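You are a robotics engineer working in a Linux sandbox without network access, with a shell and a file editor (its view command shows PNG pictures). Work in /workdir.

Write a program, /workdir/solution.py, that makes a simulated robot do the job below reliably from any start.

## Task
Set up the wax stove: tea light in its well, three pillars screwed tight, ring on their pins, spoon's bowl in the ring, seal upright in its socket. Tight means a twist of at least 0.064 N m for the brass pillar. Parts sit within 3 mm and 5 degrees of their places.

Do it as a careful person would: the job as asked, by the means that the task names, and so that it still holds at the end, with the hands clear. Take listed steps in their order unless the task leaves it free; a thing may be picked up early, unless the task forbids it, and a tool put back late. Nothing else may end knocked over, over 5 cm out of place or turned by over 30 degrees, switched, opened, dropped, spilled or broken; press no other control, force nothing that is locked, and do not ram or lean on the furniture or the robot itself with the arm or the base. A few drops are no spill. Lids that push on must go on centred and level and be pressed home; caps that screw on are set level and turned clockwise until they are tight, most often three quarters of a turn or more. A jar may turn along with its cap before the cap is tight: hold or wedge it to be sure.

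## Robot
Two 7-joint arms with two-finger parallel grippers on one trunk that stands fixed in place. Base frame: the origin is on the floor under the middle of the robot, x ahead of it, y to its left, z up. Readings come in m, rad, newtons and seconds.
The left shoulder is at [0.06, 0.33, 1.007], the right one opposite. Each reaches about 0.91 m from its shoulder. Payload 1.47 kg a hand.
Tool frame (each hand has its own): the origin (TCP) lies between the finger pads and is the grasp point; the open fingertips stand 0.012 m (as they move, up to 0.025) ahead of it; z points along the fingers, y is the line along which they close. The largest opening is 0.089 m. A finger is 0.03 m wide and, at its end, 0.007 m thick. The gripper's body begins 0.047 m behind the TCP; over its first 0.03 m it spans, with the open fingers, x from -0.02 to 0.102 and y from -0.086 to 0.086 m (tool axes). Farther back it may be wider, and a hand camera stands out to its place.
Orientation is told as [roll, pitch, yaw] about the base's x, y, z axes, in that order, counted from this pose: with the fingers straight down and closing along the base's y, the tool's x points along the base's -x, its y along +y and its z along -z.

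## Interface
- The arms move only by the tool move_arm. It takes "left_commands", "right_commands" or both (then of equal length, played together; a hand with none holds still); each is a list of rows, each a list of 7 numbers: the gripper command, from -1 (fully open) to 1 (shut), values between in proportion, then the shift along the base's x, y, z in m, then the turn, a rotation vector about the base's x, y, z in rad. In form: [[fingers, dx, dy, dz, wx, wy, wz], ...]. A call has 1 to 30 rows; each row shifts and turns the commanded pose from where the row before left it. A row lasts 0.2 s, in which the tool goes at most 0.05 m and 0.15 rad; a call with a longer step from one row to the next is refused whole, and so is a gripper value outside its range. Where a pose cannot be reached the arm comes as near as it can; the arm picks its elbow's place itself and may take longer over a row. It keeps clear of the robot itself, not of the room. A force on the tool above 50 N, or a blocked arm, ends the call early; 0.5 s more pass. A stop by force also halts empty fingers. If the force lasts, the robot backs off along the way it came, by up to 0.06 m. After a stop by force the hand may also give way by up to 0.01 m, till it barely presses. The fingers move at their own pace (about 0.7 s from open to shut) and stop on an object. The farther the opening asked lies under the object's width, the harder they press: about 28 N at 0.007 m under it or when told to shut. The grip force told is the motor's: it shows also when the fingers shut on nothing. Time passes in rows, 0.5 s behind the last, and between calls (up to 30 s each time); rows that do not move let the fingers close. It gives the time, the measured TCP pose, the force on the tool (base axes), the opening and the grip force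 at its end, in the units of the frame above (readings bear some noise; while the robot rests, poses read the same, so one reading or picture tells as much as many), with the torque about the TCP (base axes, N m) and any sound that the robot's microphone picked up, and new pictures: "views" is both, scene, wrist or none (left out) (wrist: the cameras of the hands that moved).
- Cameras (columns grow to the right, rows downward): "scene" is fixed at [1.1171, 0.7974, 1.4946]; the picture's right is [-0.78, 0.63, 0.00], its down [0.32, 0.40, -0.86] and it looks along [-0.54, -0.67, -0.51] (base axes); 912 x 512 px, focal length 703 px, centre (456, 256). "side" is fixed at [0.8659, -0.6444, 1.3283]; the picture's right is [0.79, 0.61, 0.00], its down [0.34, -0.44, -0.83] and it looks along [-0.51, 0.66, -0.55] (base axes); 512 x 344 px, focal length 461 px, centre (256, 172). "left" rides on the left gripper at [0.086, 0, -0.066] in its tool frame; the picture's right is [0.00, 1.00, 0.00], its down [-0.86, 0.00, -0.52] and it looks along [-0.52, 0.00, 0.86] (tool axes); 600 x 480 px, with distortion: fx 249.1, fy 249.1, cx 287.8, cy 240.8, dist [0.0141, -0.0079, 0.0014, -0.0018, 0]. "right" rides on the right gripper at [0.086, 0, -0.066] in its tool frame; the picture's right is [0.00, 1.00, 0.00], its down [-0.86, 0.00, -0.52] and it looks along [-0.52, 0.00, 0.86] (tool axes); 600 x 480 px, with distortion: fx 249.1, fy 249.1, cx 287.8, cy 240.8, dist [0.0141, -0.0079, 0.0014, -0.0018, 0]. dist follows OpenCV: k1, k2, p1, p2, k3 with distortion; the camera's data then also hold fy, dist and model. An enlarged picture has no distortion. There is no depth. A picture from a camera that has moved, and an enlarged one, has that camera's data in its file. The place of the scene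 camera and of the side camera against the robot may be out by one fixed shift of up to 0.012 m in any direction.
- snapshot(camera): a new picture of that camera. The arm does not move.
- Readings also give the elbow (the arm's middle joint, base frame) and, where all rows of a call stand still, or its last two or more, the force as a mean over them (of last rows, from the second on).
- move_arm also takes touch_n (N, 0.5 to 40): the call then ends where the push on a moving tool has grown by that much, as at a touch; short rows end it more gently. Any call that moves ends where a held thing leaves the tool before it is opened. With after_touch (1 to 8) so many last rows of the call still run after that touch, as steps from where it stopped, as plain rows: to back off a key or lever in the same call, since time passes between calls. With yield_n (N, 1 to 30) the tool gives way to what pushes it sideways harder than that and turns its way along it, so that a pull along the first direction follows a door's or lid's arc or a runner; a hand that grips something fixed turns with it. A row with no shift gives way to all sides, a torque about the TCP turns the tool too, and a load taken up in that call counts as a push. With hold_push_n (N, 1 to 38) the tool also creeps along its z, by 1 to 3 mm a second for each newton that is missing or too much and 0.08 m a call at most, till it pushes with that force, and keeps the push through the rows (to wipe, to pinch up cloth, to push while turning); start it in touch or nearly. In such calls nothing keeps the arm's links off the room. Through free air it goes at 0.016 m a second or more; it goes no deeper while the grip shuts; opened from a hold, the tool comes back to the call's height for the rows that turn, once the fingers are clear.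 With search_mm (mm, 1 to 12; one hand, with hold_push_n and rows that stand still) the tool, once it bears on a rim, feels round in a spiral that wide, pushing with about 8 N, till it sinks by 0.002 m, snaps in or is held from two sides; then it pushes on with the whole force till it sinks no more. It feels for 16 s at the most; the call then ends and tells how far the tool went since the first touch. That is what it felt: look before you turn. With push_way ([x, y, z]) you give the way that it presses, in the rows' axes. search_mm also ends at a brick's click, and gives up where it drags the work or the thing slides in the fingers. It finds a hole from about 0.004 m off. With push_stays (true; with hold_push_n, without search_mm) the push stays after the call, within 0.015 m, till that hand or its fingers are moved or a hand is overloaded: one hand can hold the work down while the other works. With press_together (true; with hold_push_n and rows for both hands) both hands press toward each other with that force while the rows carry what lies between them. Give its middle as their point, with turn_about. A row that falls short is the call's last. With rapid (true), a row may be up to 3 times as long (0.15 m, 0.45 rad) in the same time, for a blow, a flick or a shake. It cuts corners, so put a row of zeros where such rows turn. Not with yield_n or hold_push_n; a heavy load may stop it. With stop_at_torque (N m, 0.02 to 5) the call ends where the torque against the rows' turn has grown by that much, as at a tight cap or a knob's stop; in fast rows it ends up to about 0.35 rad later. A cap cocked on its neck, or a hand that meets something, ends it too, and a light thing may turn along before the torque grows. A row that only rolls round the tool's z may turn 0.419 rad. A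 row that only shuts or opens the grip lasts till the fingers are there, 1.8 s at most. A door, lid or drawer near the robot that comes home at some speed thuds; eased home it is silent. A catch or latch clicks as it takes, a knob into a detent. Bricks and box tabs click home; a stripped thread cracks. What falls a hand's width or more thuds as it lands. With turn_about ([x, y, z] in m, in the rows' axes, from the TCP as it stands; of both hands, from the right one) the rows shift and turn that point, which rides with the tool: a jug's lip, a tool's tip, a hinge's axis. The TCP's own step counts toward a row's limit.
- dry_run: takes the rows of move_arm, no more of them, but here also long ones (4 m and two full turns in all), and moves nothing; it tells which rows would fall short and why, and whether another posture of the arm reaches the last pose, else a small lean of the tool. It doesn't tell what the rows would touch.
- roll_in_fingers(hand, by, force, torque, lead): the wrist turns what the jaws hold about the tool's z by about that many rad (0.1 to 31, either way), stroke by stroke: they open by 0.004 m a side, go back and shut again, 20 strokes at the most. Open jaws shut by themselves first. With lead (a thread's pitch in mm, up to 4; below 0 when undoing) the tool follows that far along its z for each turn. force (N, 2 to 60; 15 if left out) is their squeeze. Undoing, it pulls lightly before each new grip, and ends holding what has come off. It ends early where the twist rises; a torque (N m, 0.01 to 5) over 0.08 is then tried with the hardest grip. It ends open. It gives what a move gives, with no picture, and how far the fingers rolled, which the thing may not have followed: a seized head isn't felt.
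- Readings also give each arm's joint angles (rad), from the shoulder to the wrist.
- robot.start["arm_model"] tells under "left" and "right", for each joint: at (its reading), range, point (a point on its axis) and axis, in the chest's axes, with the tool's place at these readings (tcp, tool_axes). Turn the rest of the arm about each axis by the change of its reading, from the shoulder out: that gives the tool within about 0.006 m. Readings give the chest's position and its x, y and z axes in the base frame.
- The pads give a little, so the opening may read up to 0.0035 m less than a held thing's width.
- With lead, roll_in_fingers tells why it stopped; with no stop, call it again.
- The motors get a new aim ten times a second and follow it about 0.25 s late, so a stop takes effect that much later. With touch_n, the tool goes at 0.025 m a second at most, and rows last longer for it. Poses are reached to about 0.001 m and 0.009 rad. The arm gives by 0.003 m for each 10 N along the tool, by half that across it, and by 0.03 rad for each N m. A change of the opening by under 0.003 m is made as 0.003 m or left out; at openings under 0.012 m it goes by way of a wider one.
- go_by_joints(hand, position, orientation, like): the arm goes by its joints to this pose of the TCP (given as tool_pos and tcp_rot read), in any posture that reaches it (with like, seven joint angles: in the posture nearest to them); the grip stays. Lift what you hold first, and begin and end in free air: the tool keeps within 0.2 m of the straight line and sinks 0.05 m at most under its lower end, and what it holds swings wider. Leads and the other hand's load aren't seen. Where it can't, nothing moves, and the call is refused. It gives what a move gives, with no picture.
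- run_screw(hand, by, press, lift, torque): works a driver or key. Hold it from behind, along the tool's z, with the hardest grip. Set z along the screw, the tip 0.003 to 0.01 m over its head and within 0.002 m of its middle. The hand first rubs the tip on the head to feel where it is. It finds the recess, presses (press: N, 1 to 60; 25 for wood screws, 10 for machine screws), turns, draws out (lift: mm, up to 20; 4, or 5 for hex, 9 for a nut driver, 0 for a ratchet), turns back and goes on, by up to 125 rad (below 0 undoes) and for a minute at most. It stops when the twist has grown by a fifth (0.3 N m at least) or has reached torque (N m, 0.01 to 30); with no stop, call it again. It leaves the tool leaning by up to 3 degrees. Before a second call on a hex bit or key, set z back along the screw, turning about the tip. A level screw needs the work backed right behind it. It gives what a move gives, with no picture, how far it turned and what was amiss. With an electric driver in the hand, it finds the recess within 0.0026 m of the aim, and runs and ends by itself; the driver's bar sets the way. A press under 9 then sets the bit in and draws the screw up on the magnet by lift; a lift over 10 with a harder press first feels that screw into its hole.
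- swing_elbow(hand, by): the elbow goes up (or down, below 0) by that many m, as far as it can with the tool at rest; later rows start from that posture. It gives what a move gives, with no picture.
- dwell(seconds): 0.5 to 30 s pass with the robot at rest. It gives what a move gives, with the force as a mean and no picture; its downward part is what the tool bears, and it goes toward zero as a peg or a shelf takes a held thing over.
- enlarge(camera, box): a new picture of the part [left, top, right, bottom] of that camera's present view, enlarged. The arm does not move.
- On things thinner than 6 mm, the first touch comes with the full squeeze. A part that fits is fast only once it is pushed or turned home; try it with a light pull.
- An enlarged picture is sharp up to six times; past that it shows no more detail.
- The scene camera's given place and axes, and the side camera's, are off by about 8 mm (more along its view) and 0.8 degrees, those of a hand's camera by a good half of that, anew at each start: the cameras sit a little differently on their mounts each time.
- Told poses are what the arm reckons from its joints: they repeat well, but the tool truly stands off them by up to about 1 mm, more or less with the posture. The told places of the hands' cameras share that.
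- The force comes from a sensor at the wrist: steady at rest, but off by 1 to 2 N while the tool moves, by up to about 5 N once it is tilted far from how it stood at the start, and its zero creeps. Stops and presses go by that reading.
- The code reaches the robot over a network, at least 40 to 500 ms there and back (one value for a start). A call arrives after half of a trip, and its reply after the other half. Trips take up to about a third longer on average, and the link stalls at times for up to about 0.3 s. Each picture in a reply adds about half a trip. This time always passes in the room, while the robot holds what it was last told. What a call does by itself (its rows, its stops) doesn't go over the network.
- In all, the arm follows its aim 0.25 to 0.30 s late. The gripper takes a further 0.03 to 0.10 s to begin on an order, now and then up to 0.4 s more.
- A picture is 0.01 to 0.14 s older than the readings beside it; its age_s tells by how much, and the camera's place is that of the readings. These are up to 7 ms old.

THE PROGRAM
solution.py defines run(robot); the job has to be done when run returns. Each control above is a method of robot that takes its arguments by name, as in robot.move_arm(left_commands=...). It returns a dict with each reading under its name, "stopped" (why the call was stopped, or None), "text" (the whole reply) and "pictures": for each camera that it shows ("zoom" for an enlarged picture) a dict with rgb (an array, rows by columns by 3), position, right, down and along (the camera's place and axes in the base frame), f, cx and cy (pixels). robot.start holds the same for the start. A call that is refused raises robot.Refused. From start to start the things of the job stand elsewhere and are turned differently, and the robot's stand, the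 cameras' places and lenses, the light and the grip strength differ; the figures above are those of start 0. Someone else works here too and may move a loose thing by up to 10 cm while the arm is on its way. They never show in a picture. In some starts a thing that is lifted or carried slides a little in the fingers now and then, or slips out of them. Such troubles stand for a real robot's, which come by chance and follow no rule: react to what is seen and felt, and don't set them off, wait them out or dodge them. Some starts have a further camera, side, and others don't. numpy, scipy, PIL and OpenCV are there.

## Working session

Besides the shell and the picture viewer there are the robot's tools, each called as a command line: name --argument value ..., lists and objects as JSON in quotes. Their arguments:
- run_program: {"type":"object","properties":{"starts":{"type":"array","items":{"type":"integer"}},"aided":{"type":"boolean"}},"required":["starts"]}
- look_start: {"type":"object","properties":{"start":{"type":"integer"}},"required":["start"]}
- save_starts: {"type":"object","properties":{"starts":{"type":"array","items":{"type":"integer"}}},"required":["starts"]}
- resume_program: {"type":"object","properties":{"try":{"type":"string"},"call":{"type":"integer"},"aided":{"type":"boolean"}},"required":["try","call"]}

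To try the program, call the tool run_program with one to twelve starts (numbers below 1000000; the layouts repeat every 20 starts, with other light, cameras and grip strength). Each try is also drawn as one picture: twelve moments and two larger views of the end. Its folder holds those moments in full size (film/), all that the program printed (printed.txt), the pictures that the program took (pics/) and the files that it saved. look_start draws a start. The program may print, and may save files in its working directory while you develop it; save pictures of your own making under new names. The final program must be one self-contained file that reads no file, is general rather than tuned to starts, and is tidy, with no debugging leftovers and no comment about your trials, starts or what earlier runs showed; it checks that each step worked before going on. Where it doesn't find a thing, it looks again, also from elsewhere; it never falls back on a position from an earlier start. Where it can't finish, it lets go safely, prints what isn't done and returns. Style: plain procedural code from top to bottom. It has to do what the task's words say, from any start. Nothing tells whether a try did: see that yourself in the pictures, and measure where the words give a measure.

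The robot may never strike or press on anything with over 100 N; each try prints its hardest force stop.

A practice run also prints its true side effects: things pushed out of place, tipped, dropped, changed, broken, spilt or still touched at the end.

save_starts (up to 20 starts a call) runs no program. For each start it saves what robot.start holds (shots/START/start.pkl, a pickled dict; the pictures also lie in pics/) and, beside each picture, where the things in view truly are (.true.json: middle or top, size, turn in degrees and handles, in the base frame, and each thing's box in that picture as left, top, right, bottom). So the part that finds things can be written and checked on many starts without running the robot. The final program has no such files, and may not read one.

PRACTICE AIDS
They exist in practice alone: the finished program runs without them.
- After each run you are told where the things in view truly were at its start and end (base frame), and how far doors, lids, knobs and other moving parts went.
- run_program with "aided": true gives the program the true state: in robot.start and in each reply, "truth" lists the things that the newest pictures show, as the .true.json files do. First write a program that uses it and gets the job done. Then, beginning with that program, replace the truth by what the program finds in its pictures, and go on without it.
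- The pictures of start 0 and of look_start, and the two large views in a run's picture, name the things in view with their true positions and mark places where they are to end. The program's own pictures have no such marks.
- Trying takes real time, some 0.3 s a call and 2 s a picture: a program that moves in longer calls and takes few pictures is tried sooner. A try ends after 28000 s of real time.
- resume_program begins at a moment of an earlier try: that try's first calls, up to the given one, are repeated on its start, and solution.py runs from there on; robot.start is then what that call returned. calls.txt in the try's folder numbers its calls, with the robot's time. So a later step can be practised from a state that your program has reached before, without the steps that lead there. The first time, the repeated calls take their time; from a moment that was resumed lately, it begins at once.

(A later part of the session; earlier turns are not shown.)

run_program --starts '[152,153,154,155,156,157,158,159,160,161,162,163]' --aided true

```text
start 152: the program ran to its end; ended at 883 s after 394 calls; force stops 0; side effects: none; picture: runs/033_start152/film.png
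truly, at the start (base frame, m): marble stove base middle [0.504, 0.04, 0.774], turned -73.0 degrees; tea light middle [0.508, 0.34, 0.775], turned 82.0 degrees; brass ring middle [0.527, -0.149, 0.783], turned -85.0 degrees; melting spoon middle [0.476, -0.277, 0.777], turned -48.0 degrees; wax seal middle [0.622, -0.141, 0.801], turned 123.0 degrees; brass pillar middle [0.574, 0.327, 0.796], turned -106.0 degrees; brass pillar middle [0.559, 0.274, 0.796], turned -106.0 degrees; brass pillar middle [0.544, 0.221, 0.796], turned -106.0 degrees; pillar tray middle [0.525, 0.283, 0.767], turned -106.0 degrees; spoon tray middle [0.502, -0.191, 0.772], turned -85.0 degrees
truly, at the end (base frame, m): marble stove base middle [0.503, 0.04, 0.774], turned -72.0 degrees; tea light middle [0.49, 0.08, 0.784], turned 76.0 degrees; brass ring middle [0.49, 0.08, 0.835], turned -72.0 degrees; melting spoon middle [0.476, -0.277, 0.777], turned -48.0 degrees; wax seal middle [0.622, -0.141, 0.801], turned 123.0 degrees; brass pillar middle [0.484, 0.052, 0.81], turned 171.0 degrees; brass pillar middle [0.468, 0.1, 0.81], turned 164.0 degrees; brass pillar middle [0.518, 0.089, 0.81], turned -129.0 degrees; spoon tray middle [0.502, -0.191, 0.772], turned -85.0 degrees; pillar tray middle [0.525, 0.283, 0.767], turned -106.0 degrees; water brush middle [0.762, -0.028, 0.769], turned -89.0 degrees; brush cap middle [0.7, -0.257, 0.768], turned 10.0 degrees; lemon pencil middle [0.788, 0.264, 0.769], turned -119.0 degrees; yellow pencil middle [0.795, 0.259, 0.769], turned -119.0 degrees; orange pencil middle [0.802, 0.255, 0.769], turned -119.0 degrees; scarlet pencil middle [0.809, 0.251, 0.769], turned -119.0 degrees
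Setback: the tea light left the fingers
Setback: the tea light left the fingers
Setback: the ring left the fingers
Stopped: test over. Not done: spoon, seal

start 153: the program ran to its end; ended at 1210 s after 493 calls; force stops 0; side effects: none; picture: runs/033_start153/film.png
truly, at the start (base frame, m): marble stove base middle [0.466, -0.102, 0.774], turned -165.0 degrees; tea light middle [0.41, 0.162, 0.775], turned 58.0 degrees; brass ring middle [0.517, -0.29, 0.783], turned -97.0 degrees; melting spoon middle [0.399, -0.337, 0.774], turned 121.0 degrees; wax seal middle [0.484, -0.36, 0.809], turned -77.0 degrees; brass pillar middle [0.492, 0.252, 0.796], turned -84.0 degrees; brass pillar middle [0.498, 0.198, 0.796], turned -84.0 degrees; brass pillar middle [0.504, 0.143, 0.796], turned -84.0 degrees; spoon tray middle [0.485, -0.326, 0.772], turned -97.0 degrees; brush cap middle [0.65, -0.357, 0.768], turned 10.0 degrees; pillar tray middle [0.463, 0.194, 0.767], turned -84.0 degrees; mixing saucer middle [0.675, -0.49, 0.768], turned -90.0 degrees; sponge middle [0.66, -0.62, 0.776]; water brush middle [0.712, -0.127, 0.769], turned -89.0 degrees; scrap paper middle [0.791, -0.292, 0.763], its own corners [[0.69, -0.212, 0.763], [0.677, -0.352, 0.763], [0.893, -0.371, 0.763], [0.905, -0.232, 0.763]], 100% lying open
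truly, at the end (base frame, m): marble stove base middle [0.466, -0.101, 0.774], turned -165.0 degrees; tea light middle [0.506, -0.09, 0.784], turned -23.0 degrees; brass ring middle [0.506, -0.089, 0.835], turned -164.0 degrees; melting spoon middle [0.399, -0.337, 0.774], turned 121.0 degrees; wax seal middle [0.484, -0.36, 0.809], turned -77.0 degrees; brass pillar middle [0.527, -0.069, 0.81], turned -100.0 degrees; brass pillar middle [0.514, -0.118, 0.81], turned -43.0 degrees; brass pillar middle [0.478, -0.083, 0.81], turned -57.0 degrees; spoon tray middle [0.485, -0.326, 0.772], turned -97.0 degrees; pillar tray middle [0.463, 0.194, 0.767], turned -84.0 degrees; water brush middle [0.712, -0.127, 0.769], turned -89.0 degrees; brush cap middle [0.65, -0.357, 0.768], turned 10.0 degrees; lemon pencil middle [0.738, 0.164, 0.769], turned -119.0 degrees; yellow pencil middle [0.745, 0.16, 0.769], turned -119.0 degrees; orange pencil middle [0.752, 0.155, 0.769], turned -119.0 degrees; scarlet pencil middle [0.759, 0.151, 0.769], turned -119.0 degrees
Setback: the tea light is not where it was seen
Setback: the tea light left the fingers
Setback: the tea light left the fingers
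Setback: the ring left the fingers
Setback: the ring left the fingers
Stopped: test over. Not done: spoon, seal

start 154: the program ran to its end; ended at 971 s after 454 calls; force stops 0; side effects: none; picture: runs/033_start154/film.png
truly, at the start (base frame, m): marble stove base middle [0.565, 0.008, 0.774], turned -22.0 degrees; tea light middle [0.571, 0.167, 0.775], turned 84.0 degrees; brass ring middle [0.613, -0.179, 0.783], turned -102.0 degrees; melting spoon middle [0.503, -0.203, 0.775], turned -72.0 degrees; wax seal middle [0.578, -0.244, 0.809], turned 180.0 degrees; brass pillar middle [0.592, 0.28, 0.796], turned -74.0 degrees; brass pillar middle [0.607, 0.227, 0.796], turned -74.0 degrees; brass pillar middle [0.622, 0.174, 0.796], turned -74.0 degrees; pillar tray middle [0.574, 0.217, 0.767], turned -74.0 degrees; spoon tray middle [0.578, -0.212, 0.772], turned -102.0 degrees
truly, at the end (base frame, m): marble stove base middle [0.564, 0.008, 0.774], turned -23.0 degrees; tea light middle [0.526, 0.025, 0.784], turned 16.0 degrees; brass ring middle [0.526, 0.025, 0.835], turned -82.0 degrees; melting spoon middle [0.503, -0.203, 0.775], turned -72.0 degrees; wax seal middle [0.578, -0.244, 0.809], turned 180.0 degrees; brass pillar middle [0.497, 0.021, 0.81], turned -103.0 degrees; brass pillar middle [0.537, 0.051, 0.81], turned -37.0 degrees; brass pillar middle [0.543, 0.001, 0.81], turned -32.0 degrees; pillar tray middle [0.574, 0.217, 0.767], turned -74.0 degrees; spoon tray middle [0.578, -0.212, 0.772], turned -102.0 degrees; water brush middle [0.812, -0.077, 0.769], turned -89.0 degrees; lemon pencil middle [0.838, 0.214, 0.769], turned -119.0 degrees; yellow pencil middle [0.845, 0.21, 0.769], turned -119.0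 degrees; orange pencil middle [0.852, 0.205, 0.769], turned -119.0 degrees; scarlet pencil middle [0.859, 0.201, 0.769], turned -119.0 degrees; cherry pencil middle [0.867, 0.197, 0.769], turned -119.0 degrees
Setback: the tea light left the fingers
Setback: the tea light left the fingers
Setback: the ring left the fingers
Setback: the ring left the fingers
Stopped: test over. Not done: spoon, seal

start 155: the program ran to its end; ended at 921 s after 431 calls; force stops 0; side effects: none; picture: runs/033_start155/film.png
truly, at the start (base frame, m): marble stove base middle [0.576, 0.12, 0.774], turned 136.0 degrees; tea light middle [0.512, 0.339, 0.775], turned -75.0 degrees; brass ring middle [0.608, -0.095, 0.783], turned -89.0 degrees; melting spoon middle [0.533, -0.124, 0.784], turned -89.0 degrees; wax seal middle [0.617, -0.189, 0.809], turned -89.0 degrees; brass pillar middle [0.579, 0.435, 0.796], turned -81.0 degrees; brass pillar middle [0.588, 0.38, 0.796], turned -81.0 degrees; brass pillar middle [0.597, 0.326, 0.796], turned -81.0 degrees; pillar tray middle [0.553, 0.375, 0.767], turned -81.0 degrees; spoon tray middle [0.581, -0.135, 0.772], turned -89.0 degrees
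truly, at the end (base frame, m): marble stove base middle [0.576, 0.121, 0.774], turned 137.0 degrees; tea light middle [0.607, 0.092, 0.784], turned -89.0 degrees; brass ring middle [0.607, 0.092, 0.835], turned -104.0 degrees; melting spoon middle [0.533, -0.124, 0.784], turned -89.0 degrees; wax seal middle [0.617, -0.189, 0.809], turned -89.0 degrees; brass pillar middle [0.586, 0.071, 0.81], turned -106.0 degrees; brass pillar middle [0.598, 0.12, 0.81], turned -35.0 degrees; brass pillar middle [0.635, 0.086, 0.81], turned -35.0 degrees; spoon tray middle [0.581, -0.135, 0.772], turned -89.0 degrees; water brush middle [0.812, 0.022, 0.769], turned -89.0 degrees; pillar tray middle [0.553, 0.375, 0.767], turned -81.0 degrees; brush cap middle [0.75, -0.207, 0.768], turned 10.0 degrees; lemon pencil middle [0.838, 0.314, 0.769], turned -119.0 degrees; yellow pencil middle [0.845, 0.309, 0.769], turned -119.0 degrees; orange pencil middle [0.852, 0.305, 0.769], turned -119.0 degrees; scarlet pencil middle [0.859, 0.301, 0.769], turned -119.0 degrees
Setback: the tea light left the fingers
Setback: the ring left the fingers
Setback: the ring left the fingers
Stopped: test over. Not done: spoon, seal

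start 156: the program ran to its end; ended at 1032 s after 406 calls; force stops 0; side effects: none; picture: runs/033_start156/film.png
truly, at the start (base frame, m): marble stove base middle [0.473, 0.108, 0.774], turned -148.0 degrees; tea light middle [0.43, 0.346, 0.775], turned 52.0 degrees; brass ring middle [0.487, -0.085, 0.783], turned -101.0 degrees; melting spoon middle [0.407, -0.097, 0.784], turned -101.0 degrees; wax seal middle [0.395, -0.215, 0.801], turned 121.0 degrees; brass pillar middle [0.499, 0.413, 0.796], turned -99.0 degrees; brass pillar middle [0.491, 0.358, 0.796], turned -99.0 degrees; brass pillar middle [0.482, 0.304, 0.796], turned -99.0 degrees; spoon tray middle [0.452, -0.119, 0.772], turned -101.0 degrees; pillar tray middle [0.456, 0.364, 0.767], turned -99.0 degrees; brush cap middle [0.65, -0.207, 0.768], turned 10.0 degrees; water brush middle [0.712, 0.022, 0.769], turned -89.0 degrees; mixing saucer middle [0.675, -0.34, 0.768], turned -90.0 degrees; scrap paper middle [0.791, -0.142, 0.763], its own corners [[0.69, -0.063, 0.763], [0.677, -0.202, 0.763], [0.892, -0.221, 0.763], [0.905, -0.082, 0.763]], 100% lying open
truly, at the end (base frame, m): marble stove base middle [0.472, 0.109, 0.774], turned -147.0 degrees; tea light middle [0.508, 0.132, 0.784], turned 154.0 degrees; brass ring middle [0.508, 0.132, 0.835], turned -147.0 degrees; melting spoon middle [0.407, -0.097, 0.784], turned -101.0 degrees; wax seal middle [0.395, -0.215, 0.801], turned 121.0 degrees; brass pillar middle [0.523, 0.107, 0.81], turned 170.0 degrees; brass pillar middle [0.479, 0.13, 0.81], turned 163.0 degrees; brass pillar middle [0.521, 0.157, 0.81], turned -95.0 degrees; spoon tray middle [0.452, -0.119, 0.772], turned -101.0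 degrees; water brush middle [0.712, 0.022, 0.769], turned -89.0 degrees; pillar tray middle [0.456, 0.364, 0.767], turned -99.0 degrees; brush cap middle [0.65, -0.207, 0.768], turned 10.0 degrees; lemon pencil middle [0.738, 0.314, 0.769], turned -119.0 degrees; yellow pencil middle [0.745, 0.309, 0.769], turned -119.0 degrees; orange pencil middle [0.752, 0.305, 0.769], turned -119.0 degrees; scarlet pencil middle [0.759, 0.301, 0.769], turned -119.0 degrees
truly, parts that move: heat tool switch slides from 0 (shut) to 12 (open) mm: 0 at the start, 0 to 0 on the way, 0 at the end
Setback: the tea light left the fingers
Setback: the ring left the fingers
Stopped: test over. Not done: spoon, seal

start 157: the program ran to its end; ended at 1187 s after 477 calls; force stops 0; side effects: none; picture: runs/033_start157/film.png
truly, at the start (base frame, m): marble stove base middle [0.485, 0.017, 0.776], turned -49.0 degrees; tea light middle [0.426, 0.234, 0.775], turned 37.0 degrees; brass ring middle [0.482, -0.234, 0.783], turned -95.0 degrees; melting spoon middle [0.354, -0.187, 0.767], turned -137.0 degrees; wax seal middle [0.436, -0.323, 0.809], turned -137.0 degrees; brass pillar middle [0.471, 0.335, 0.796], turned -88.0 degrees; brass pillar middle [0.473, 0.281, 0.796], turned -88.0 degrees; brass pillar middle [0.475, 0.226, 0.796], turned -88.0 degrees; spoon tray middle [0.45, -0.271, 0.772], turned -95.0 degrees; brush cap middle [0.6, -0.307, 0.768], turned 10.0 degrees; pillar tray middle [0.438, 0.279, 0.767], turned -88.0 degrees; mixing saucer middle [0.625, -0.44, 0.768], turned -90.0 degrees; water brush middle [0.662, -0.078, 0.769], turned -125.0 degrees; scrap paper middle [0.741, -0.242, 0.763], its own corners [[0.64, -0.163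, 0.763], [0.627, -0.302, 0.763], [0.842, -0.321, 0.763], [0.855, -0.182, 0.763]], 100% lying open; lemon pencil middle [0.688, 0.214, 0.769], turned -119.0 degrees; yellow pencil middle [0.695, 0.209, 0.769], turned -119.0 degrees
truly, at the end (base frame, m): marble stove base middle [0.484, 0.019, 0.776], turned -49.0 degrees; tea light middle [0.457, 0.051, 0.785], turned 166.0 degrees; brass ring middle [0.456, 0.051, 0.836], turned -169.0 degrees; melting spoon middle [0.354, -0.187, 0.767], turned -137.0 degrees; wax seal middle [0.436, -0.323, 0.809], turned -137.0 degrees; brass pillar middle [0.478, 0.07, 0.811], turned -127.0 degrees; brass pillar middle [0.429, 0.061, 0.81], turned -46.0 degrees; brass pillar middle [0.462, 0.023, 0.811], turned -47.0 degrees; water brush middle [0.662, -0.078, 0.769], turned -125.0 degrees; spoon tray middle [0.45, -0.271, 0.772], turned -95.0 degrees; pillar tray middle [0.438, 0.279, 0.767], turned -88.0 degrees; lemon pencil middle [0.688, 0.214, 0.769], turned -119.0 degrees; yellow pencil middle [0.695, 0.209, 0.769], turned -119.0 degrees; orange pencil middle [0.702, 0.205, 0.769], turned -119.0 degrees; scarlet pencil middle [0.709, 0.201, 0.769], turned -119.0 degrees; cherry pencil middle [0.717, 0.197, 0.769], turned -119.0 degrees
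Setback: the tea light left the fingers
Setback: the tea light left the fingers
Setback: the ring left the fingers
Setback: the ring left the fingers
Stopped: test over. Not done: spoon, seal

start 158: the program ran to its end; ended at 885 s after 306 calls; force stops 0; side effects: none; picture: runs/033_start158/film.png
truly, at the start (base frame, m): marble stove base middle [0.564, -0.068, 0.774], turned 24.0 degrees; tea light middle [0.571, 0.287, 0.767], turned 156.0 degrees; brass ring middle [0.617, -0.272, 0.783], turned -89.0 degrees; melting spoon middle [0.5, -0.387, 0.767], turned -78.0 degrees; wax seal middle [0.626, -0.367, 0.809], turned -89.0 degrees; brass pillar middle [0.629, 0.205, 0.796], turned -111.0 degrees; brass pillar middle [0.609, 0.153, 0.796], turned -111.0 degrees; brass pillar middle [0.59, 0.102, 0.796], turned -111.0 degrees; spoon tray middle [0.59, -0.313, 0.772], turned -89.0 degrees; pillar tray middle [0.577, 0.166, 0.767], turned -111.0 degrees; brush cap middle [0.75, -0.357, 0.768], turned 10.0 degrees
truly, at the end (base frame, m): marble stove base middle [0.564, -0.068, 0.774], turned 24.0 degrees; tea light middle [0.618, -0.045, 0.797], turned -154.0 degrees; brass ring middle [0.617, -0.272, 0.783], turned -89.0 degrees; melting spoon middle [0.5, -0.387, 0.767], turned -78.0 degrees; wax seal middle [0.626, -0.367, 0.809], turned -89.0 degrees; brass pillar middle [0.629, 0.205, 0.796], turned -111.0 degrees; brass pillar middle [0.609, 0.153, 0.796], turned -111.0 degrees; brass pillar middle [0.59, 0.102, 0.796], turned -111.0 degrees; pillar tray middle [0.577, 0.166, 0.767], turned -111.0 degrees; lemon pencil middle [0.838, 0.164, 0.769], turned -119.0 degrees; yellow pencil middle [0.845, 0.159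, 0.769], turned -119.0 degrees; pencil tin lid middle [0.825, 0.415, 0.763], turned -86.0 degrees; orange pencil middle [0.852, 0.155, 0.769], turned -119.0 degrees; scarlet pencil middle [0.859, 0.151, 0.769], turned -119.0 degrees; cherry pencil middle [0.867, 0.147, 0.769], turned -119.0 degrees; magenta pencil middle [0.874, 0.143, 0.769], turned -119.0 degrees
Setback: the tea light left the fingers
Setback: the tea light is not where it was seen
Stopped: the tea light is nowhere to be seen. Not done: tea light, pillar, ring, spoon, seal

start 159: the program ran to its end; ended at 1130 s after 491 calls; force stops 0; side effects: none; picture: runs/033_start159/film.png
truly, at the start (base frame, m): marble stove base middle [0.68, 0.043, 0.776], turned -7.0 degrees; tea light middle [0.603, 0.367, 0.775], turned 22.0 degrees; brass ring middle [0.651, -0.111, 0.783], turned -78.0 degrees; melting spoon middle [0.549, -0.247, 0.767], turned -84.0 degrees; wax seal middle [0.639, -0.184, 0.809], turned 162.0 degrees; brass pillar middle [0.678, 0.418, 0.796], turned -105.0 degrees; brass pillar middle [0.664, 0.365, 0.796], turned -105.0 degrees; brass pillar middle [0.649, 0.312, 0.796], turned -105.0 degrees; spoon tray middle [0.632, -0.156, 0.772], turned -78.0 degrees
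truly, at the end (base frame, m): marble stove base middle [0.678, 0.043, 0.776], turned -7.0 degrees; tea light middle [0.637, 0.048, 0.785], turned 5.0 degrees; brass ring middle [0.636, 0.049, 0.836], turned -127.0 degrees; melting spoon middle [0.549, -0.247, 0.767], turned -84.0 degrees; wax seal middle [0.639, -0.184, 0.809], turned 162.0 degrees; brass pillar middle [0.659, 0.031, 0.811], turned 162.0 degrees; brass pillar middle [0.609, 0.037, 0.81], turned 160.0 degrees; brass pillar middle [0.64, 0.077, 0.811], turned -123.0 degrees; spoon tray middle [0.632, -0.156, 0.772], turned -78.0 degrees; water brush middle [0.862, 0.022, 0.769], turned -125.0 degrees; brush cap middle [0.8, -0.207, 0.768], turned 10.0 degrees; pillar tray middle [0.63, 0.374, 0.767], turned -105.0 degrees; lemon pencil middle [0.888, 0.314, 0.769], turned -119.0 degrees; yellow pencil middle [0.895, 0.309, 0.769], turned -119.0 degrees; craft mat middle [0.989, 0.087, 0.761], turned -90.0 degrees; orange pencil middle [0.902, 0.305, 0.769], turned -119.0 degrees
Setback: the tea light left the fingers
Setback: the tea light left the fingers
Setback: no good way was found to take the tea light as it lay
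Setback: the tea light is not where it was seen
Setback: the ring left the fingers
Stopped: test over. Not done: spoon, seal

start 160: the program ran to its end; ended at 843 s after 360 calls; force stops 0; side effects: none; picture: runs/033_start160/film.png
truly, at the start (base frame, m): marble stove base middle [0.606, -0.042, 0.776], turned 142.0 degrees; tea light middle [0.587, 0.295, 0.767], turned -77.0 degrees; brass ring middle [0.537, -0.264, 0.783], turned -82.0 degrees; melting spoon middle [0.465, -0.301, 0.784], turned -82.0 degrees; wax seal middle [0.578, -0.333, 0.809], turned 131.0 degrees; brass pillar middle [0.563, 0.24, 0.796], turned -93.0 degrees; brass pillar middle [0.56, 0.185, 0.796], turned -93.0 degrees; brass pillar middle [0.557, 0.13, 0.796], turned -93.0 degrees; spoon tray middle [0.514, -0.307, 0.772], turned -82.0 degrees; brush cap middle [0.7, -0.357, 0.768], turned 10.0 degrees; pillar tray middle [0.525, 0.187, 0.767], turned -93.0 degrees; mixing saucer middle [0.725, -0.49, 0.768], turned -90.0 degrees; water brush middle [0.762, -0.127, 0.769], turned -123.0 degrees; scrap paper middle [0.841, -0.292, 0.763], its own corners [[0.74, -0.212, 0.763], [0.727, -0.352, 0.763], [0.943, -0.371, 0.763], [0.955, -0.232, 0.763]], 100% lying open; sponge middle [0.71, -0.62, 0.776]; lemon pencil middle [0.788, 0.164, 0.769], turned -119.0 degrees
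truly, at the end (base frame, m): marble stove base middle [0.605, -0.042, 0.776], turned 142.0 degrees; tea light middle [0.638, -0.068, 0.786], turned -48.0 degrees; brass ring middle [0.637, -0.068, 0.837], turned -98.0 degrees; melting spoon middle [0.465, -0.301, 0.784], turned -82.0 degrees; wax seal middle [0.578, -0.333, 0.809], turned 131.0 degrees; brass pillar middle [0.666, -0.072, 0.812], turned -145.0 degrees; brass pillar middle [0.62, -0.091, 0.811], turned -62.0 degrees; brass pillar middle [0.627, -0.042, 0.812], turned -52.0 degrees; water brush middle [0.762, -0.127, 0.769], turned -123.0 degrees; spoon tray middle [0.514, -0.307, 0.772], turned -82.0 degrees; pillar tray middle [0.525, 0.187, 0.767], turned -93.0 degrees; lemon pencil middle [0.788, 0.164, 0.769], turned -119.0 degrees; yellow pencil middle [0.795, 0.16, 0.769], turned -119.0 degrees; orange pencil middle [0.802, 0.155, 0.769], turned -119.0 degrees; scarlet pencil middle [0.809, 0.151, 0.769], turned -119.0 degrees; brush cap middle [0.7, -0.357, 0.768], turned 10.0 degrees
Setback: the tea light left the fingers
Setback: the tea light left the fingers
Setback: the tea light left the fingers
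Setback: the ring left the fingers
Stopped: test over. Not done: spoon, seal

start 161: the program ran to its end; ended at 927 s after 428 calls; force stops 0; side effects: none; picture: runs/033_start161/film.png
truly, at the start (base frame, m): marble stove base middle [0.627, -0.05, 0.774], turned -47.0 degrees; tea light middle [0.541, 0.19, 0.768], turned 151.0 degrees; brass ring middle [0.669, -0.272, 0.783], turned -90.0 degrees; melting spoon middle [0.536, -0.35, 0.776], turned 136.0 degrees; wax seal middle [0.649, -0.358, 0.809], turned 141.0 degrees; brass pillar middle [0.694, 0.232, 0.796], turned -95.0 degrees; brass pillar middle [0.689, 0.177, 0.796], turned -95.0 degrees; brass pillar middle [0.685, 0.122, 0.796], turned -95.0 degrees; chipboard gift tag middle [0.81, 0.585, 0.761], turned -82.0 degrees; blank white card middle [0.84, 0.715, 0.76], its own corners [[0.767, 0.765, 0.76], [0.773, 0.657, 0.76], [0.913, 0.665, 0.76], [0.907, 0.772, 0.76]], 100% lying open
truly, at the end (base frame, m): marble stove base middle [0.626, -0.05, 0.774], turned -47.0 degrees; tea light middle [0.598, -0.019, 0.784], turned -146.0 degrees; brass ring middle [0.597, -0.02, 0.835], turned -46.0 degrees; melting spoon middle [0.536, -0.35, 0.776], turned 136.0 degrees; wax seal middle [0.649, -0.358, 0.809], turned 141.0 degrees; brass pillar middle [0.569, -0.011, 0.81], turned -117.0 degrees; brass pillar middle [0.604, -0.047, 0.81], turned -49.0 degrees; brass pillar middle [0.618, 0.001, 0.81], turned -100.0 degrees; pillar tray middle [0.654, 0.18, 0.767], turned -95.0 degrees; water brush middle [0.862, -0.128, 0.769], turned -89.0 degrees; spoon tray middle [0.642, -0.312, 0.772], turned -90.0 degrees; lemon pencil middle [0.888, 0.164, 0.769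], turned -119.0 degrees; yellow pencil middle [0.895, 0.159, 0.769], turned -119.0 degrees; orange pencil middle [0.902, 0.155, 0.769], turned -119.0 degrees; scarlet pencil middle [0.909, 0.151, 0.769], turned -119.0 degrees; cherry pencil middle [0.917, 0.147, 0.769], turned -119.0 degrees
Setback: the tea light left the fingers
Setback: the ring left the fingers
Stopped: test over. Not done: spoon, seal

start 162: the program ran to its end; ended at 790 s after 266 calls; force stops 0; side effects: none; picture: runs/033_start162/film.png
truly, at the start (base frame, m): marble stove base middle [0.46, 0.138, 0.774], turned 12.0 degrees; tea light middle [0.447, 0.309, 0.775], turned 156.0 degrees; brass ring middle [0.533, -0.048, 0.783], turned -93.0 degrees; melting spoon middle [0.425, -0.079, 0.783], turned 85.0 degrees; wax seal middle [0.562, -0.229, 0.801], turned 176.0 degrees; brass pillar middle [0.533, 0.41, 0.796], turned -104.0 degrees; brass pillar middle [0.52, 0.357, 0.796], turned -104.0 degrees; brass pillar middle [0.506, 0.303, 0.796], turned -104.0 degrees; spoon tray middle [0.502, -0.087, 0.772], turned -93.0 degrees; pillar tray middle [0.486, 0.365, 0.767], turned -104.0 degrees; brush cap middle [0.65, -0.207, 0.768], turned 10.0 degrees
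truly, at the end (base frame, m): marble stove base middle [0.46, 0.138, 0.774], turned 12.0 degrees; tea light middle [0.576, 0.061, 0.779], turned -163.0 degrees; brass ring middle [0.533, -0.048, 0.783], turned -93.0 degrees; melting spoon middle [0.425, -0.079, 0.783], turned 85.0 degrees; wax seal middle [0.562, -0.229, 0.801], turned 176.0 degrees; brass pillar middle [0.533, 0.41, 0.796], turned -104.0 degrees; brass pillar middle [0.52, 0.357, 0.796], turned -104.0 degrees; brass pillar middle [0.506, 0.303, 0.796], turned -104.0 degrees; mixing saucer middle [0.675, -0.34, 0.768], turned -90.0 degrees; brush cap middle [0.65, -0.207, 0.768], turned 10.0 degrees; sponge middle [0.66, -0.47, 0.776]; scrap paper middle [0.791, -0.142, 0.763], its own corners [[0.69, -0.063, 0.763], [0.677, -0.202, 0.763], [0.892, -0.221, 0.763], [0.905, -0.082, 0.763]], 100% lying open; heat tool switch middle [0.91, -0.432, 0.81], slid to 0.0 (shut 0.0, open 0.012); heat tool middle [0.896, -0.429, 0.783], turned -10.0 degrees; spoon tray middle [0.502, -0.087, 0.772], turned -93.0 degrees; paint rag middle [0.665, -0.635, 0.762], its own corners [[0.595, -0.573, 0.76], [0.594, -0.58, 0.762], [0.598, -0.579, 0.764], [0.601, -0.575, 0.765]], 27% lying open
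truly, parts that move: heat tool switch slides from 0 (shut) to 12 (open) mm: 0 at the start, 0 to 0 on the way, 0 at the end
Setback: the tea light left the fingers
Stopped: the tea light is nowhere to be seen. Not done: tea light, pillar, ring, spoon, seal

start 163: the program ran to its end; ended at 849 s after 403 calls; force stops 0; side effects: none; picture: runs/033_start163/film.png
truly, at the start (base frame, m): marble stove base middle [0.536, 0.13, 0.774], turned -161.0 degrees; tea light middle [0.526, 0.347, 0.775], turned 62.0 degrees; brass ring middle [0.551, -0.064, 0.783], turned -99.0 degrees; melting spoon middle [0.416, -0.151, 0.773], turned 175.0 degrees; wax seal middle [0.574, -0.239, 0.801], turned -153.0 degrees; brass pillar middle [0.555, 0.439, 0.796], turned -75.0 degrees; brass pillar middle [0.569, 0.386, 0.796], turned -75.0 degrees; brass pillar middle [0.584, 0.333, 0.796], turned -75.0 degrees; spoon tray middle [0.517, -0.099, 0.772], turned -99.0 degrees; pillar tray middle [0.536, 0.377, 0.767], turned -75.0 degrees; brush cap middle [0.7, -0.207, 0.768], turned 10.0 degrees
truly, at the end (base frame, m): marble stove base middle [0.537, 0.13, 0.774], turned -161.0 degrees; tea light middle [0.577, 0.145, 0.784], turned 79.0 degrees; brass ring middle [0.577, 0.144, 0.835], turned -41.0 degrees; melting spoon middle [0.416, -0.151, 0.773], turned 175.0 degrees; wax seal middle [0.574, -0.239, 0.801], turned -153.0 degrees; brass pillar middle [0.586, 0.117, 0.81], turned -104.0 degrees; brass pillar middle [0.548, 0.15, 0.81], turned -21.0 degrees; brass pillar middle [0.595, 0.166, 0.81], turned -28.0 degrees; spoon tray middle [0.517, -0.099, 0.772], turned -99.0 degrees; water brush middle [0.762, 0.022, 0.769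], turned -89.0 degrees; pillar tray middle [0.535, 0.377, 0.767], turned -75.0 degrees; lemon pencil middle [0.788, 0.314, 0.769], turned -119.0 degrees; yellow pencil middle [0.795, 0.309, 0.769], turned -119.0 degrees; orange pencil middle [0.802, 0.305, 0.769], turned -119.0 degrees; scarlet pencil middle [0.809, 0.301, 0.769], turned -119.0 degrees; cherry pencil middle [0.817, 0.297, 0.769], turned -119.0 degrees
Setback: the tea light left the fingers
Setback: the tea light left the fingers
Setback: the ring left the fingers
Setback: the ring left the fingers
Stopped: test over. Not done: spoon, seal
```

```bash
cd /workdir; cp dev/solution_v6_clean.py solution.py; for r in runs/033*; do echo "== $r"; grep -E "DROP|FOUND (tea|ring)|PLAN (tea|ring)|PRINT" $r/dbg.txt | sed -E 's/held .* seat/seat/; s/ yaw [-0-9.]+//; s/ st [.0-9]+//g; s/PRINT Setback://' | cut -c1-170 | grep -v "left the fingers"; done
```

```text
== runs/033_start152
 102.4 FOUND tea light [([0.508, 0.34, 0.775], 0)] est tilt 4
 102.4 PLAN tea light left 0.8s cost 0.8 open 52 seat [-42.   0.  -5.] ax [0. 0.] lean 0.08 tw 3.47 lean 0.00 tw 2.91
 126.2 DROP tea light edge [-34.  50.]
 157.2 FOUND tea light [([0.596, 0.113, 0.767], 180)] est tilt 180
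 157.2 PLAN tea light left 9.9s cost 2.9 open 52 seat [54.   6.9 16.2] ax [ 30. -60.] lean 0.94 tw 3.84 lean 0.62 tw 4.59
 219.7 PLAN tea light left 2.8s cost 1.8 open 52 seat [15. 28.  0.] ax [0. 0.] lean 0.62 tw 1.52 lean 0.95 tw 3.17
 260.7 FOUND tea light [([0.546, -0.02, 0.79], 0)] est tilt 5
 260.7 PLAN tea light right 1.4s cost 0.3 open 52 seat [-42.   0.  -5.] ax [0. 0.] lean 0.09 tw 2.31 lean 0.00 tw 2.55
 778.8 FOUND ring [([0.527, -0.149, 0.783], 0)] est tilt 0
 778.8 PLAN ring right 0.4s cost 1.9 open 89 seat [-42.    0.   50.5] ax [0. 0.] lean 0.00 tw 0.54 lean 0.00 tw 2.80
 798.4 DROP ring ring [-1. 11.]
 839.6 FOUND ring [([0.515, 0.043, 0.812], 44)] est tilt 44
 839.6 PLAN ring left 0.5s cost 6.5 open 89 seat [-42.    0.   50.5] ax [0. 0.] lean 0.62 tw 2.87 lean 0.20 tw 3.04
 883.1 PRINT Stopped: test over. Not done: spoon, seal
== runs/033_start153
 123.6 FOUND tea light [([0.41, 0.162, 0.775], 0)] est tilt 4
 123.6 PLAN tea light left 2.5s cost 0.3 open 52 seat [-42.   0.  -5.] ax [0. 0.] lean 0.07 tw 0.61 lean 0.00 tw 3.63
 155.0  the tea light is not where it was seen
 169.2 FOUND tea light [([0.452, 0.244, 0.775], 0)] est tilt 4
 169.2 PLAN tea light left 1.1s cost 1.1 open 47 seat [-42.   0.  -5.] ax [0. 0.] lean 0.07 tw 3.54 lean 0.00 tw 3.58
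 205.3 DROP tea light studs [-23.   2.]
 251.9 FOUND tea light [([0.495, -0.097, 0.79], 0)] est tilt 1
 251.9 PLAN tea light right 1.0s cost 0.2 open 52 seat [-42.   0.  -5.] ax [0. 0.] lean 0.02 tw 4.00 lean 0.00 tw 3.89
 280.6 DROP tea light edge [ 43. -51.]
 316.4 FOUND tea light [([0.402, -0.023, 0.767], 180)] est tilt 180
 316.4 PLAN tea light right 14.5s cost 2.8 open 52 seat [51.1 -4.  16.2] ax [60. 30.] lean 0.95 tw 4.17 lean 0.62 tw 2.91
 400.9 PLAN tea light left 5.1s cost 3.1 open 52 seat [82. 30.  0.] ax [0. 0.] lean 0.62 tw 1.70 lean 0.95 tw 2.88
 463.5 PLAN tea light left 5.1s cost 0.1 open 52 seat [-42.   0.  -5.] ax [0. 0.] lean 0.01 tw 3.06 lean 0.00 tw 3.73
1032.9 FOUND ring [([0.517, -0.29, 0.783], 0)] est tilt 0
1032.9 PLAN ring right 0.3s cost 2.7 open 89 seat [-42.    0.   50.5] ax [0. 0.] lean 0.00 tw 1.49 lean 0.00 tw 3.07
1059.9 DROP ring ring [ -2. -35.]
1095.3 FOUND ring [([0.445, -0.032, 0.777], 21)] est tilt 21
1095.3 PLAN ring right 0.5s cost 0.5 open 89 seat [-42.    0.   50.5] ax [0. 0.] lean 0.36 tw 1.89 lean 0.00 tw 2.98
1150.8 FOUND ring [([0.443, -0.03, 0.776], 20)] est tilt 20
1150.8 PLAN ring right 0.5s cost 0.4 open 89 seat [-42.    0.   50.5] ax [0. 0.] lean 0.35 tw 1.89 lean 0.00 tw 2.83
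1209.2 PRINT Stopped: test over. Not done: spoon, seal
== runs/033_start154
 102.0 FOUND tea light [([0.571, 0.167, 0.775], 0)] est tilt 5
 102.0 PLAN tea light left 1.3s cost 1.1 open 52 seat [-42.   0.  -5.] ax [0. 0.] lean 0.09 tw 3.45 lean 0.00 tw 3.86
 125.7 DROP tea light edge [10. 53.]
 138.4 FOUND tea light [([0.611, 0.101, 0.767], 180)] est tilt 0
 138.4 PLAN tea light left 1.4s cost 0.5 open 52 seat [-42.   0.  -5.] ax [0. 0.] lean 0.00 tw 2.30 lean 0.00 tw 3.86
 169.1 DROP tea light studs [-55.  18.]
 202.0 FOUND tea light [([0.525, 0.029, 0.789], 173)] est tilt 173
 202.0 PLAN tea light left 3.7s cost 3.3 open 52 seat [62.   6.9 16.2] ax [-30. -60.] lean 0.82 tw 2.27 lean 0.63 tw 4.29
 249.7 PLAN tea light left 2.3s cost 1.5 open 52 seat [82. 30.  0.] ax [0. 0.] lean 0.62 tw 1.25 lean 0.95 tw 3.29
 298.8 PLAN tea light left 1.0s cost 0.1 open 52 seat [-42.   0.  -5.] ax [0. 0.] lean 0.01 tw 2.94 lean 0.00 tw 3.91
 804.1 FOUND ring [([0.613, -0.179, 0.783], 0)] est tilt 0
 804.1 PLAN ring right 0.4s cost 3.8 open 89 seat [-42.    0.   50.5] ax [0. 0.] lean 0.00 tw 2.36 lean 0.00 tw 3.46
 825.9 DROP ring ring [-11.   5.]
 862.8 FOUND ring [([0.617, 0.031, 0.785], 180)] est tilt 0
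 862.8 PLAN ring left 0.6s cost 16.3 open 87 seat [-42.    0.   50.5] ax [0. 0.] lean 0.00 tw 2.41 lean 0.00 tw 4.14
 886.6 DROP ring ring [-51. -51.]
 921.1 FOUND ring [([0.499, -0.036, 0.778], 157)] est tilt 23
 921.1 PLAN ring right 0.5s cost 7.1 open 89 seat [-42.    0.   50.5] ax [0. 0.] lean 0.27 tw 3.18 lean 0.20 tw 3.63
 971.0 PRINT Stopped: test over. Not done: spoon, seal
== runs/033_start155
 101.6 FOUND tea light [([0.512, 0.339, 0.775], 0)] est tilt 5
 101.6 PLAN tea light left 0.9s cost 0.3 open 52 seat [-42.   0.  -5.] ax [0. 0.] lean 0.08 tw 0.50 lean 0.00 tw 2.27
 127.2 DROP tea light edge [-23.  55.]
 160.5 FOUND tea light [([0.519, 0.004, 0.767], 180)] est tilt 180
 160.5 PLAN tea light left 12.7s cost 2.3 open 52 seat [50.   0.  16.2] ax [90.  0.] lean 0.95 tw 2.94 lean 0.62 tw 2.72
 219.8 PLAN tea light left 3.6s cost 2.0 open 52 seat [ 15. -28.   0.] ax [0. 0.] lean 0.63 tw 5.86 lean 0.95 tw 3.12
 269.6 PLAN tea light left 1.2s cost 0.1 open 52 seat [-42.   0.  -5.] ax [0. 0.] lean 0.00 tw 2.77 lean 0.00 tw 2.32
 765.3 FOUND ring [([0.608, -0.095, 0.783], 0)] est tilt 0
 765.3 PLAN ring right 0.4s cost 3.9 open 89 seat [-42.    0.   50.5] ax [0. 0.] lean 0.01 tw 0.76 lean 0.00 tw 3.36
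 784.8 DROP ring ring [-43. -45.]
 823.3 FOUND ring [([0.664, 0.13, 0.778], 23)] est tilt 23
 823.3 PLAN ring left 0.8s cost 6.8 open 89 seat [-42.    0.   50.5] ax [0. 0.] lean 0.27 tw 3.65 lean 0.20 tw 2.75
 849.5 DROP ring ring [-53. -46.]
 878.5 FOUND ring [([0.657, 0.133, 0.779], 24)] est tilt 24
 878.5 PLAN ring left 0.4s cost 6.9 open 89 seat [-42.    0.   50.5] ax [0. 0.] lean 0.29 tw 3.65 lean 0.20 tw 3.25
 921.0 PRINT Stopped: test over. Not done: spoon, seal
== runs/033_start156
  99.0 FOUND tea light [([0.43, 0.346, 0.775], 0)] est tilt 4
  99.0 PLAN tea light left 2.0s cost 0.9 open 52 seat [-42.   0.  -5.] ax [0. 0.] lean 0.07 tw 2.38 lean 0.00 tw 3.58
 128.1 DROP tea light studs [-58. -22.]
 166.2 FOUND tea light [([0.51, 0.143, 0.792], 27)] est tilt 28
 166.2 PLAN tea light left 1.2s cost 0.4 open 52 seat [-42.   0.  -5.] ax [0. 0.] lean 0.49 tw 1.80 lean 0.00 tw 3.52
 670.5 FOUND ring [([0.487, -0.085, 0.783], 0)] est tilt 0
 670.5 PLAN ring right 0.6s cost 3.6 open 89 seat [-42.    0.   50.5] ax [0. 0.] lean 0.00 tw 3.84 lean 0.00 tw 2.83
 694.2 DROP ring ring [-41. -32.]
 981.5 FOUND ring [([0.479, 0.15, 0.817], 61)] est tilt 61
 981.5 PLAN ring left 0.4s cost 1.9 open 89 seat [-42.    0.   50.5] ax [0. 0.] lean 0.82 tw 2.92 lean 0.30 tw 2.61
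1031.6 PRINT Stopped: test over. Not done: spoon, seal
== runs/033_start157
 128.7 FOUND tea light [([0.426, 0.234, 0.775], 0)] est tilt 5
 128.7 PLAN tea light left 2.4s cost 0.9 open 52 seat [-42.   0.  -5.] ax [0. 0.] lean 0.09 tw 3.22 lean 0.02 tw 3.44
 167.9 DROP tea light edge [-28. -55.]
 204.1 FOUND tea light [([0.405, -0.042, 0.767], 180)] est tilt 180
 204.1 PLAN tea light left 11.5s cost 2.0 open 52 seat [58.   8.  16.2] ax [ -0. -90.] lean 0.95 tw 3.52 lean 0.61 tw 4.50
 275.5 PLAN tea light left 2.9s cost 2.3 open 52 seat [ 82. -30.   0.] ax [0. 0.] lean 0.63 tw 1.41 lean 0.96 tw 2.97
 345.1 PLAN tea light left 1.0s cost 0.2 open 52 seat [-42.   0.  -5.] ax [0. 0.] lean 0.01 tw 3.16 lean 0.02 tw 3.41
 371.3 DROP tea light studs [-55.  -7.]
 407.7 FOUND tea light [([0.458, 0.05, 0.788], 10)] est tilt 12
 407.7 PLAN tea light left 1.3s cost 1.6 open 52 seat [-42.   0.  -5.] ax [0. 0.] lean 0.21 tw 1.31 lean 0.02 tw 3.44
 988.7 FOUND ring [([0.482, -0.234, 0.783], 0)] est tilt 0
 988.7 PLAN ring right 0.3s cost 3.2 open 89 seat [-42.    0.   50.5] ax [0. 0.] lean 0.00 tw 1.62 lean 0.02 tw 3.45
1015.0 DROP ring ring [-93.  -9.]
1058.7 FOUND ring [([0.393, 0.093, 0.778], 23)] est tilt 23
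1058.7 PLAN ring left 0.4s cost 0.4 open 89 seat [-42.    0.   50.5] ax [0. 0.] lean 0.40 tw 3.06 lean 0.02 tw 3.45
1089.7 DROP ring ring [-15.  43.]
1125.1 FOUND ring [([0.524, 0.08, 0.778], 23)] est tilt 23
1125.1 PLAN ring left 0.6s cost 0.4 open 89 seat [-42.    0.   50.5] ax [0. 0.] lean 0.40 tw 4.33 lean 0.02 tw 3.08
1186.6 PRINT Stopped: test over. Not done: spoon, seal
== runs/033_start158
 109.5 FOUND tea light [([0.571, 0.287, 0.767], 0)] est tilt 6
 109.5 PLAN tea light left 1.8s cost 0.9 open 52 seat [-42.   0.  -5.] ax [0. 0.] lean 0.10 tw 1.46 lean 0.00 tw 2.72
 140.1 DROP tea light edge [ 56. -54.]
 179.0 FOUND tea light [([0.689, -0.152, 0.767], 180)] est tilt 180
 179.0 PLAN tea light right 6.1s cost 1.8 open 52 seat [58.  -8.  16.2] ax [ 0. 90.] lean 0.95 tw 3.92 lean 0.62 tw 4.72
 239.6 PLAN tea light right 1.9s cost 3.4 open 52 seat [66.  -0.  16.2] ax [-90.   0.] lean 0.62 tw 4.83 lean 0.62 tw 3.23
 252.5  the tea light is not where it was seen
 885.2 PRINT Stopped: the tea light is nowhere to be seen. Not done: tea light, pillar, ring, spoon, seal
== runs/033_start159
 106.0 FOUND tea light [([0.603, 0.367, 0.775], 0)] est tilt 5
 106.0 PLAN tea light left 1.8s cost 0.5 open 52 seat [-42.   0.  -5.] ax [0. 0.] lean 0.08 tw 5.87 lean 0.02 tw 4.01
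 145.9 DROP tea light studs [-28.   3.]
 160.6 FOUND tea light [([0.638, 0.048, 0.785], 1)] est tilt 4
 177.0 PLAN tea light right 1.2s cost 2.3 open 52 seat [-42.   0.  -5.] ax [0. 0.] lean 0.07 tw 1.27 lean 0.02 tw 3.25
 195.3 DROP tea light edge [-25. -56.]
 229.7 FOUND tea light [([0.635, -0.043, 0.767], 180)] est tilt 180
 256.2  no good way was found to take the tea light as it lay
 287.1 FOUND tea light [([0.624, -0.031, 0.767], 180)] est tilt 180
 300.4 PLAN tea light left 2.7s cost 2.6 open 52 seat [58.   8.  16.2] ax [ -0. -90.] lean 0.75 tw 1.94 lean 0.82 tw 4.95
 316.3  the tea light is not where it was seen
 348.3 FOUND tea light [([0.535, -0.023, 0.767], 180)] est tilt 180
 367.4 PLAN tea light left 6.9s cost 2.1 open 52 seat [58.   8.  16.2] ax [ -0. -90.] lean 0.95 tw 3.09 lean 0.62 tw 4.97
 421.2 PLAN tea light right 3.3s cost 2.6 open 52 seat [82. 30.  0.] ax [0. 0.] lean 0.62 tw 5.32 lean 0.97 tw 2.97
 471.5 PLAN tea light left 3.0s cost 1.3 open 52 seat [-42.   0.  -5.] ax [0. 0.] lean 0.27 tw 3.15 lean 0.27 tw 2.89
 994.2 FOUND ring [([0.651, -0.111, 0.783], 0)] est tilt 0
 994.2 PLAN ring right 0.3s cost 3.1 open 89 seat [-42.    0.   50.5] ax [0. 0.] lean 0.00 tw 1.40 lean 0.02 tw 2.49
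1013.4 DROP ring ring [-81.   0.]
1084.0 FOUND ring [([0.6, 0.055, 0.817], 58)] est tilt 57
1084.0 PLAN ring right 0.5s cost 0.7 open 89 seat [-42.    0.   50.5] ax [0. 0.] lean 0.76 tw 2.30 lean 0.62 tw 3.33
1130.0 PRINT Stopped: test over. Not done: spoon, seal
== runs/033_start160
 101.9 FOUND tea light [([0.587, 0.295, 0.767], 0)] est tilt 4
 101.9 PLAN tea light left 1.2s cost 0.9 open 52 seat [-42.   0.  -5.] ax [0. 0.] lean 0.08 tw 1.80 lean 0.02 tw 2.58
 137.4 FOUND tea light [([0.587, 0.295, 0.767], 0)] est tilt 6
 137.4 PLAN tea light left 0.7s cost 1.0 open 52 seat [-42.   0.  -5.] ax [0. 0.] lean 0.11 tw 1.45 lean 0.02 tw 2.63
 173.0 DROP tea light edge [  7. -53.]
 186.2 FOUND tea light [([0.621, -0.003, 0.791], 1)] est tilt 6
 186.2 PLAN tea light left 1.4s cost 0.8 open 52 seat [-42.   0.  -5.] ax [0. 0.] lean 0.10 tw 2.10 lean 0.02 tw 2.61
 217.0 DROP tea light studs [-36.   6.]
 253.1 FOUND tea light [([0.639, -0.067, 0.787], 1)] est tilt 0
 735.3 FOUND ring [([0.537, -0.264, 0.783], 0)] est tilt 0
 735.3 PLAN ring right 0.4s cost 5.3 open 89 seat [-42.    0.   50.5] ax [0. 0.] lean 0.00 tw 0.49 lean 0.02 tw 3.14
 754.2 DROP ring ring [-19. -31.]
 789.1 FOUND ring [([0.636, -0.031, 0.821], 66)] est tilt 66
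 798.8 PLAN ring left 0.8s cost 1.2 open 89 seat [-42.    0.   50.5] ax [0. 0.] lean 0.71 tw 4.24 lean 0.62 tw 3.85
 843.3 PRINT Stopped: test over. Not done: spoon, seal
== runs/033_start161
 109.5 FOUND tea light [([0.541, 0.19, 0.768], 0)] est tilt 5
 109.5 PLAN tea light left 3.0s cost 0.4 open 52 seat [-42.   0.  -5.] ax [0. 0.] lean 0.08 tw 3.43 lean 0.00 tw 3.44
 139.8 DROP tea light edge [ -4. -54.]
 174.9 FOUND tea light [([0.561, -0.119, 0.767], 180)] est tilt 179
 174.9 PLAN tea light right 8.5s cost 1.7 open 52 seat [51.1  4.  16.2] ax [ 60. -30.] lean 0.94 tw 3.87 lean 0.62 tw 1.75
 244.7 PLAN tea light right 1.8s cost 12.5 open 52 seat [ 15. -28.   0.] ax [0. 0.] lean 0.63 tw 4.84 lean 0.95 tw 2.86
 297.8 PLAN tea light right 1.3s cost 0.2 open 52 seat [-42.   0.  -5.] ax [0. 0.] lean 0.00 tw 2.33 lean 0.00 tw 4.03
 818.8 FOUND ring [([0.669, -0.272, 0.783], 0)] est tilt 0
 818.8 PLAN ring right 0.6s cost 3.1 open 89 seat [-42.    0.   50.5] ax [0. 0.] lean 0.00 tw 2.89 lean 0.00 tw 2.56
 842.3 DROP ring ring [-11.  19.]
 878.9 FOUND ring [([0.629, -0.029, 0.817], 58)] est tilt 58
 878.9 PLAN ring right 0.6s cost 0.7 open 89 seat [-42.    0.   50.5] ax [0. 0.] lean 0.43 tw 3.83 lean 0.60 tw 2.99
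 926.4 PRINT Stopped: test over. Not done: spoon, seal
== runs/033_start162
  99.7 FOUND tea light [([0.447, 0.309, 0.775], 0)] est tilt 5
  99.7 PLAN tea light left 2.1s cost 2.1 open 52 seat [-42.   0.  -5.] ax [0. 0.] lean 0.08 tw 2.31 lean 0.00 tw 2.28
 129.0 DROP tea light studs [-61. -12.]
 789.8 PRINT Stopped: the tea light is nowhere to be seen. Not done: tea light, pillar, ring, spoon, seal
== runs/033_start163
  99.2 FOUND tea light [([0.526, 0.347, 0.775], 0)] est tilt 5
  99.2 PLAN tea light left 2.1s cost 1.0 open 52 seat [-42.   0.  -5.] ax [0. 0.] lean 0.08 tw 2.92 lean 0.00 tw 3.37
 125.9 DROP tea light edge [ 37. -48.]
 137.9 FOUND tea light [([0.492, 0.15, 0.789], 0)] est tilt 3
 137.9 PLAN tea light left 1.0s cost 0.2 open 52 seat [-42.   0.  -5.] ax [0. 0.] lean 0.05 tw 3.18 lean 0.00 tw 3.30
 165.7 DROP tea light studs [-29. -11.]
 195.2 FOUND tea light [([0.573, 0.142, 0.788], 13)] est tilt 13
 195.2 PLAN tea light left 1.4s cost 1.8 open 52 seat [-42.   0.  -5.] ax [0. 0.] lean 0.23 tw 3.31 lean 0.00 tw 3.38
 686.6 FOUND ring [([0.551, -0.064, 0.783], 0)] est tilt 0
 686.6 PLAN ring right 0.6s cost 1.7 open 89 seat [-42.    0.   50.5] ax [0. 0.] lean 0.00 tw 3.81 lean 0.00 tw 3.04
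 709.9 DROP ring ring [-13. -31.]
 745.4 FOUND ring [([0.543, 0.14, 0.793], 11)] est tilt 11
 745.4 PLAN ring left 0.6s cost 0.9 open 89 seat [-42.    0.   50.5] ax [0. 0.] lean 0.20 tw 3.69 lean 0.00 tw 2.45
 768.9 DROP ring ring [-74.  27.]
 801.5 FOUND ring [([0.628, 0.097, 0.78], 26)] est tilt 26
 801.5 PLAN ring left 0.6s cost 0.5 open 89 seat [-42.    0.   50.5] ax [0. 0.] lean 0.46 tw 2.49 lean 0.00 tw 3.43
 848.7 PRINT Stopped: test over. Not done: spoon, seal
```

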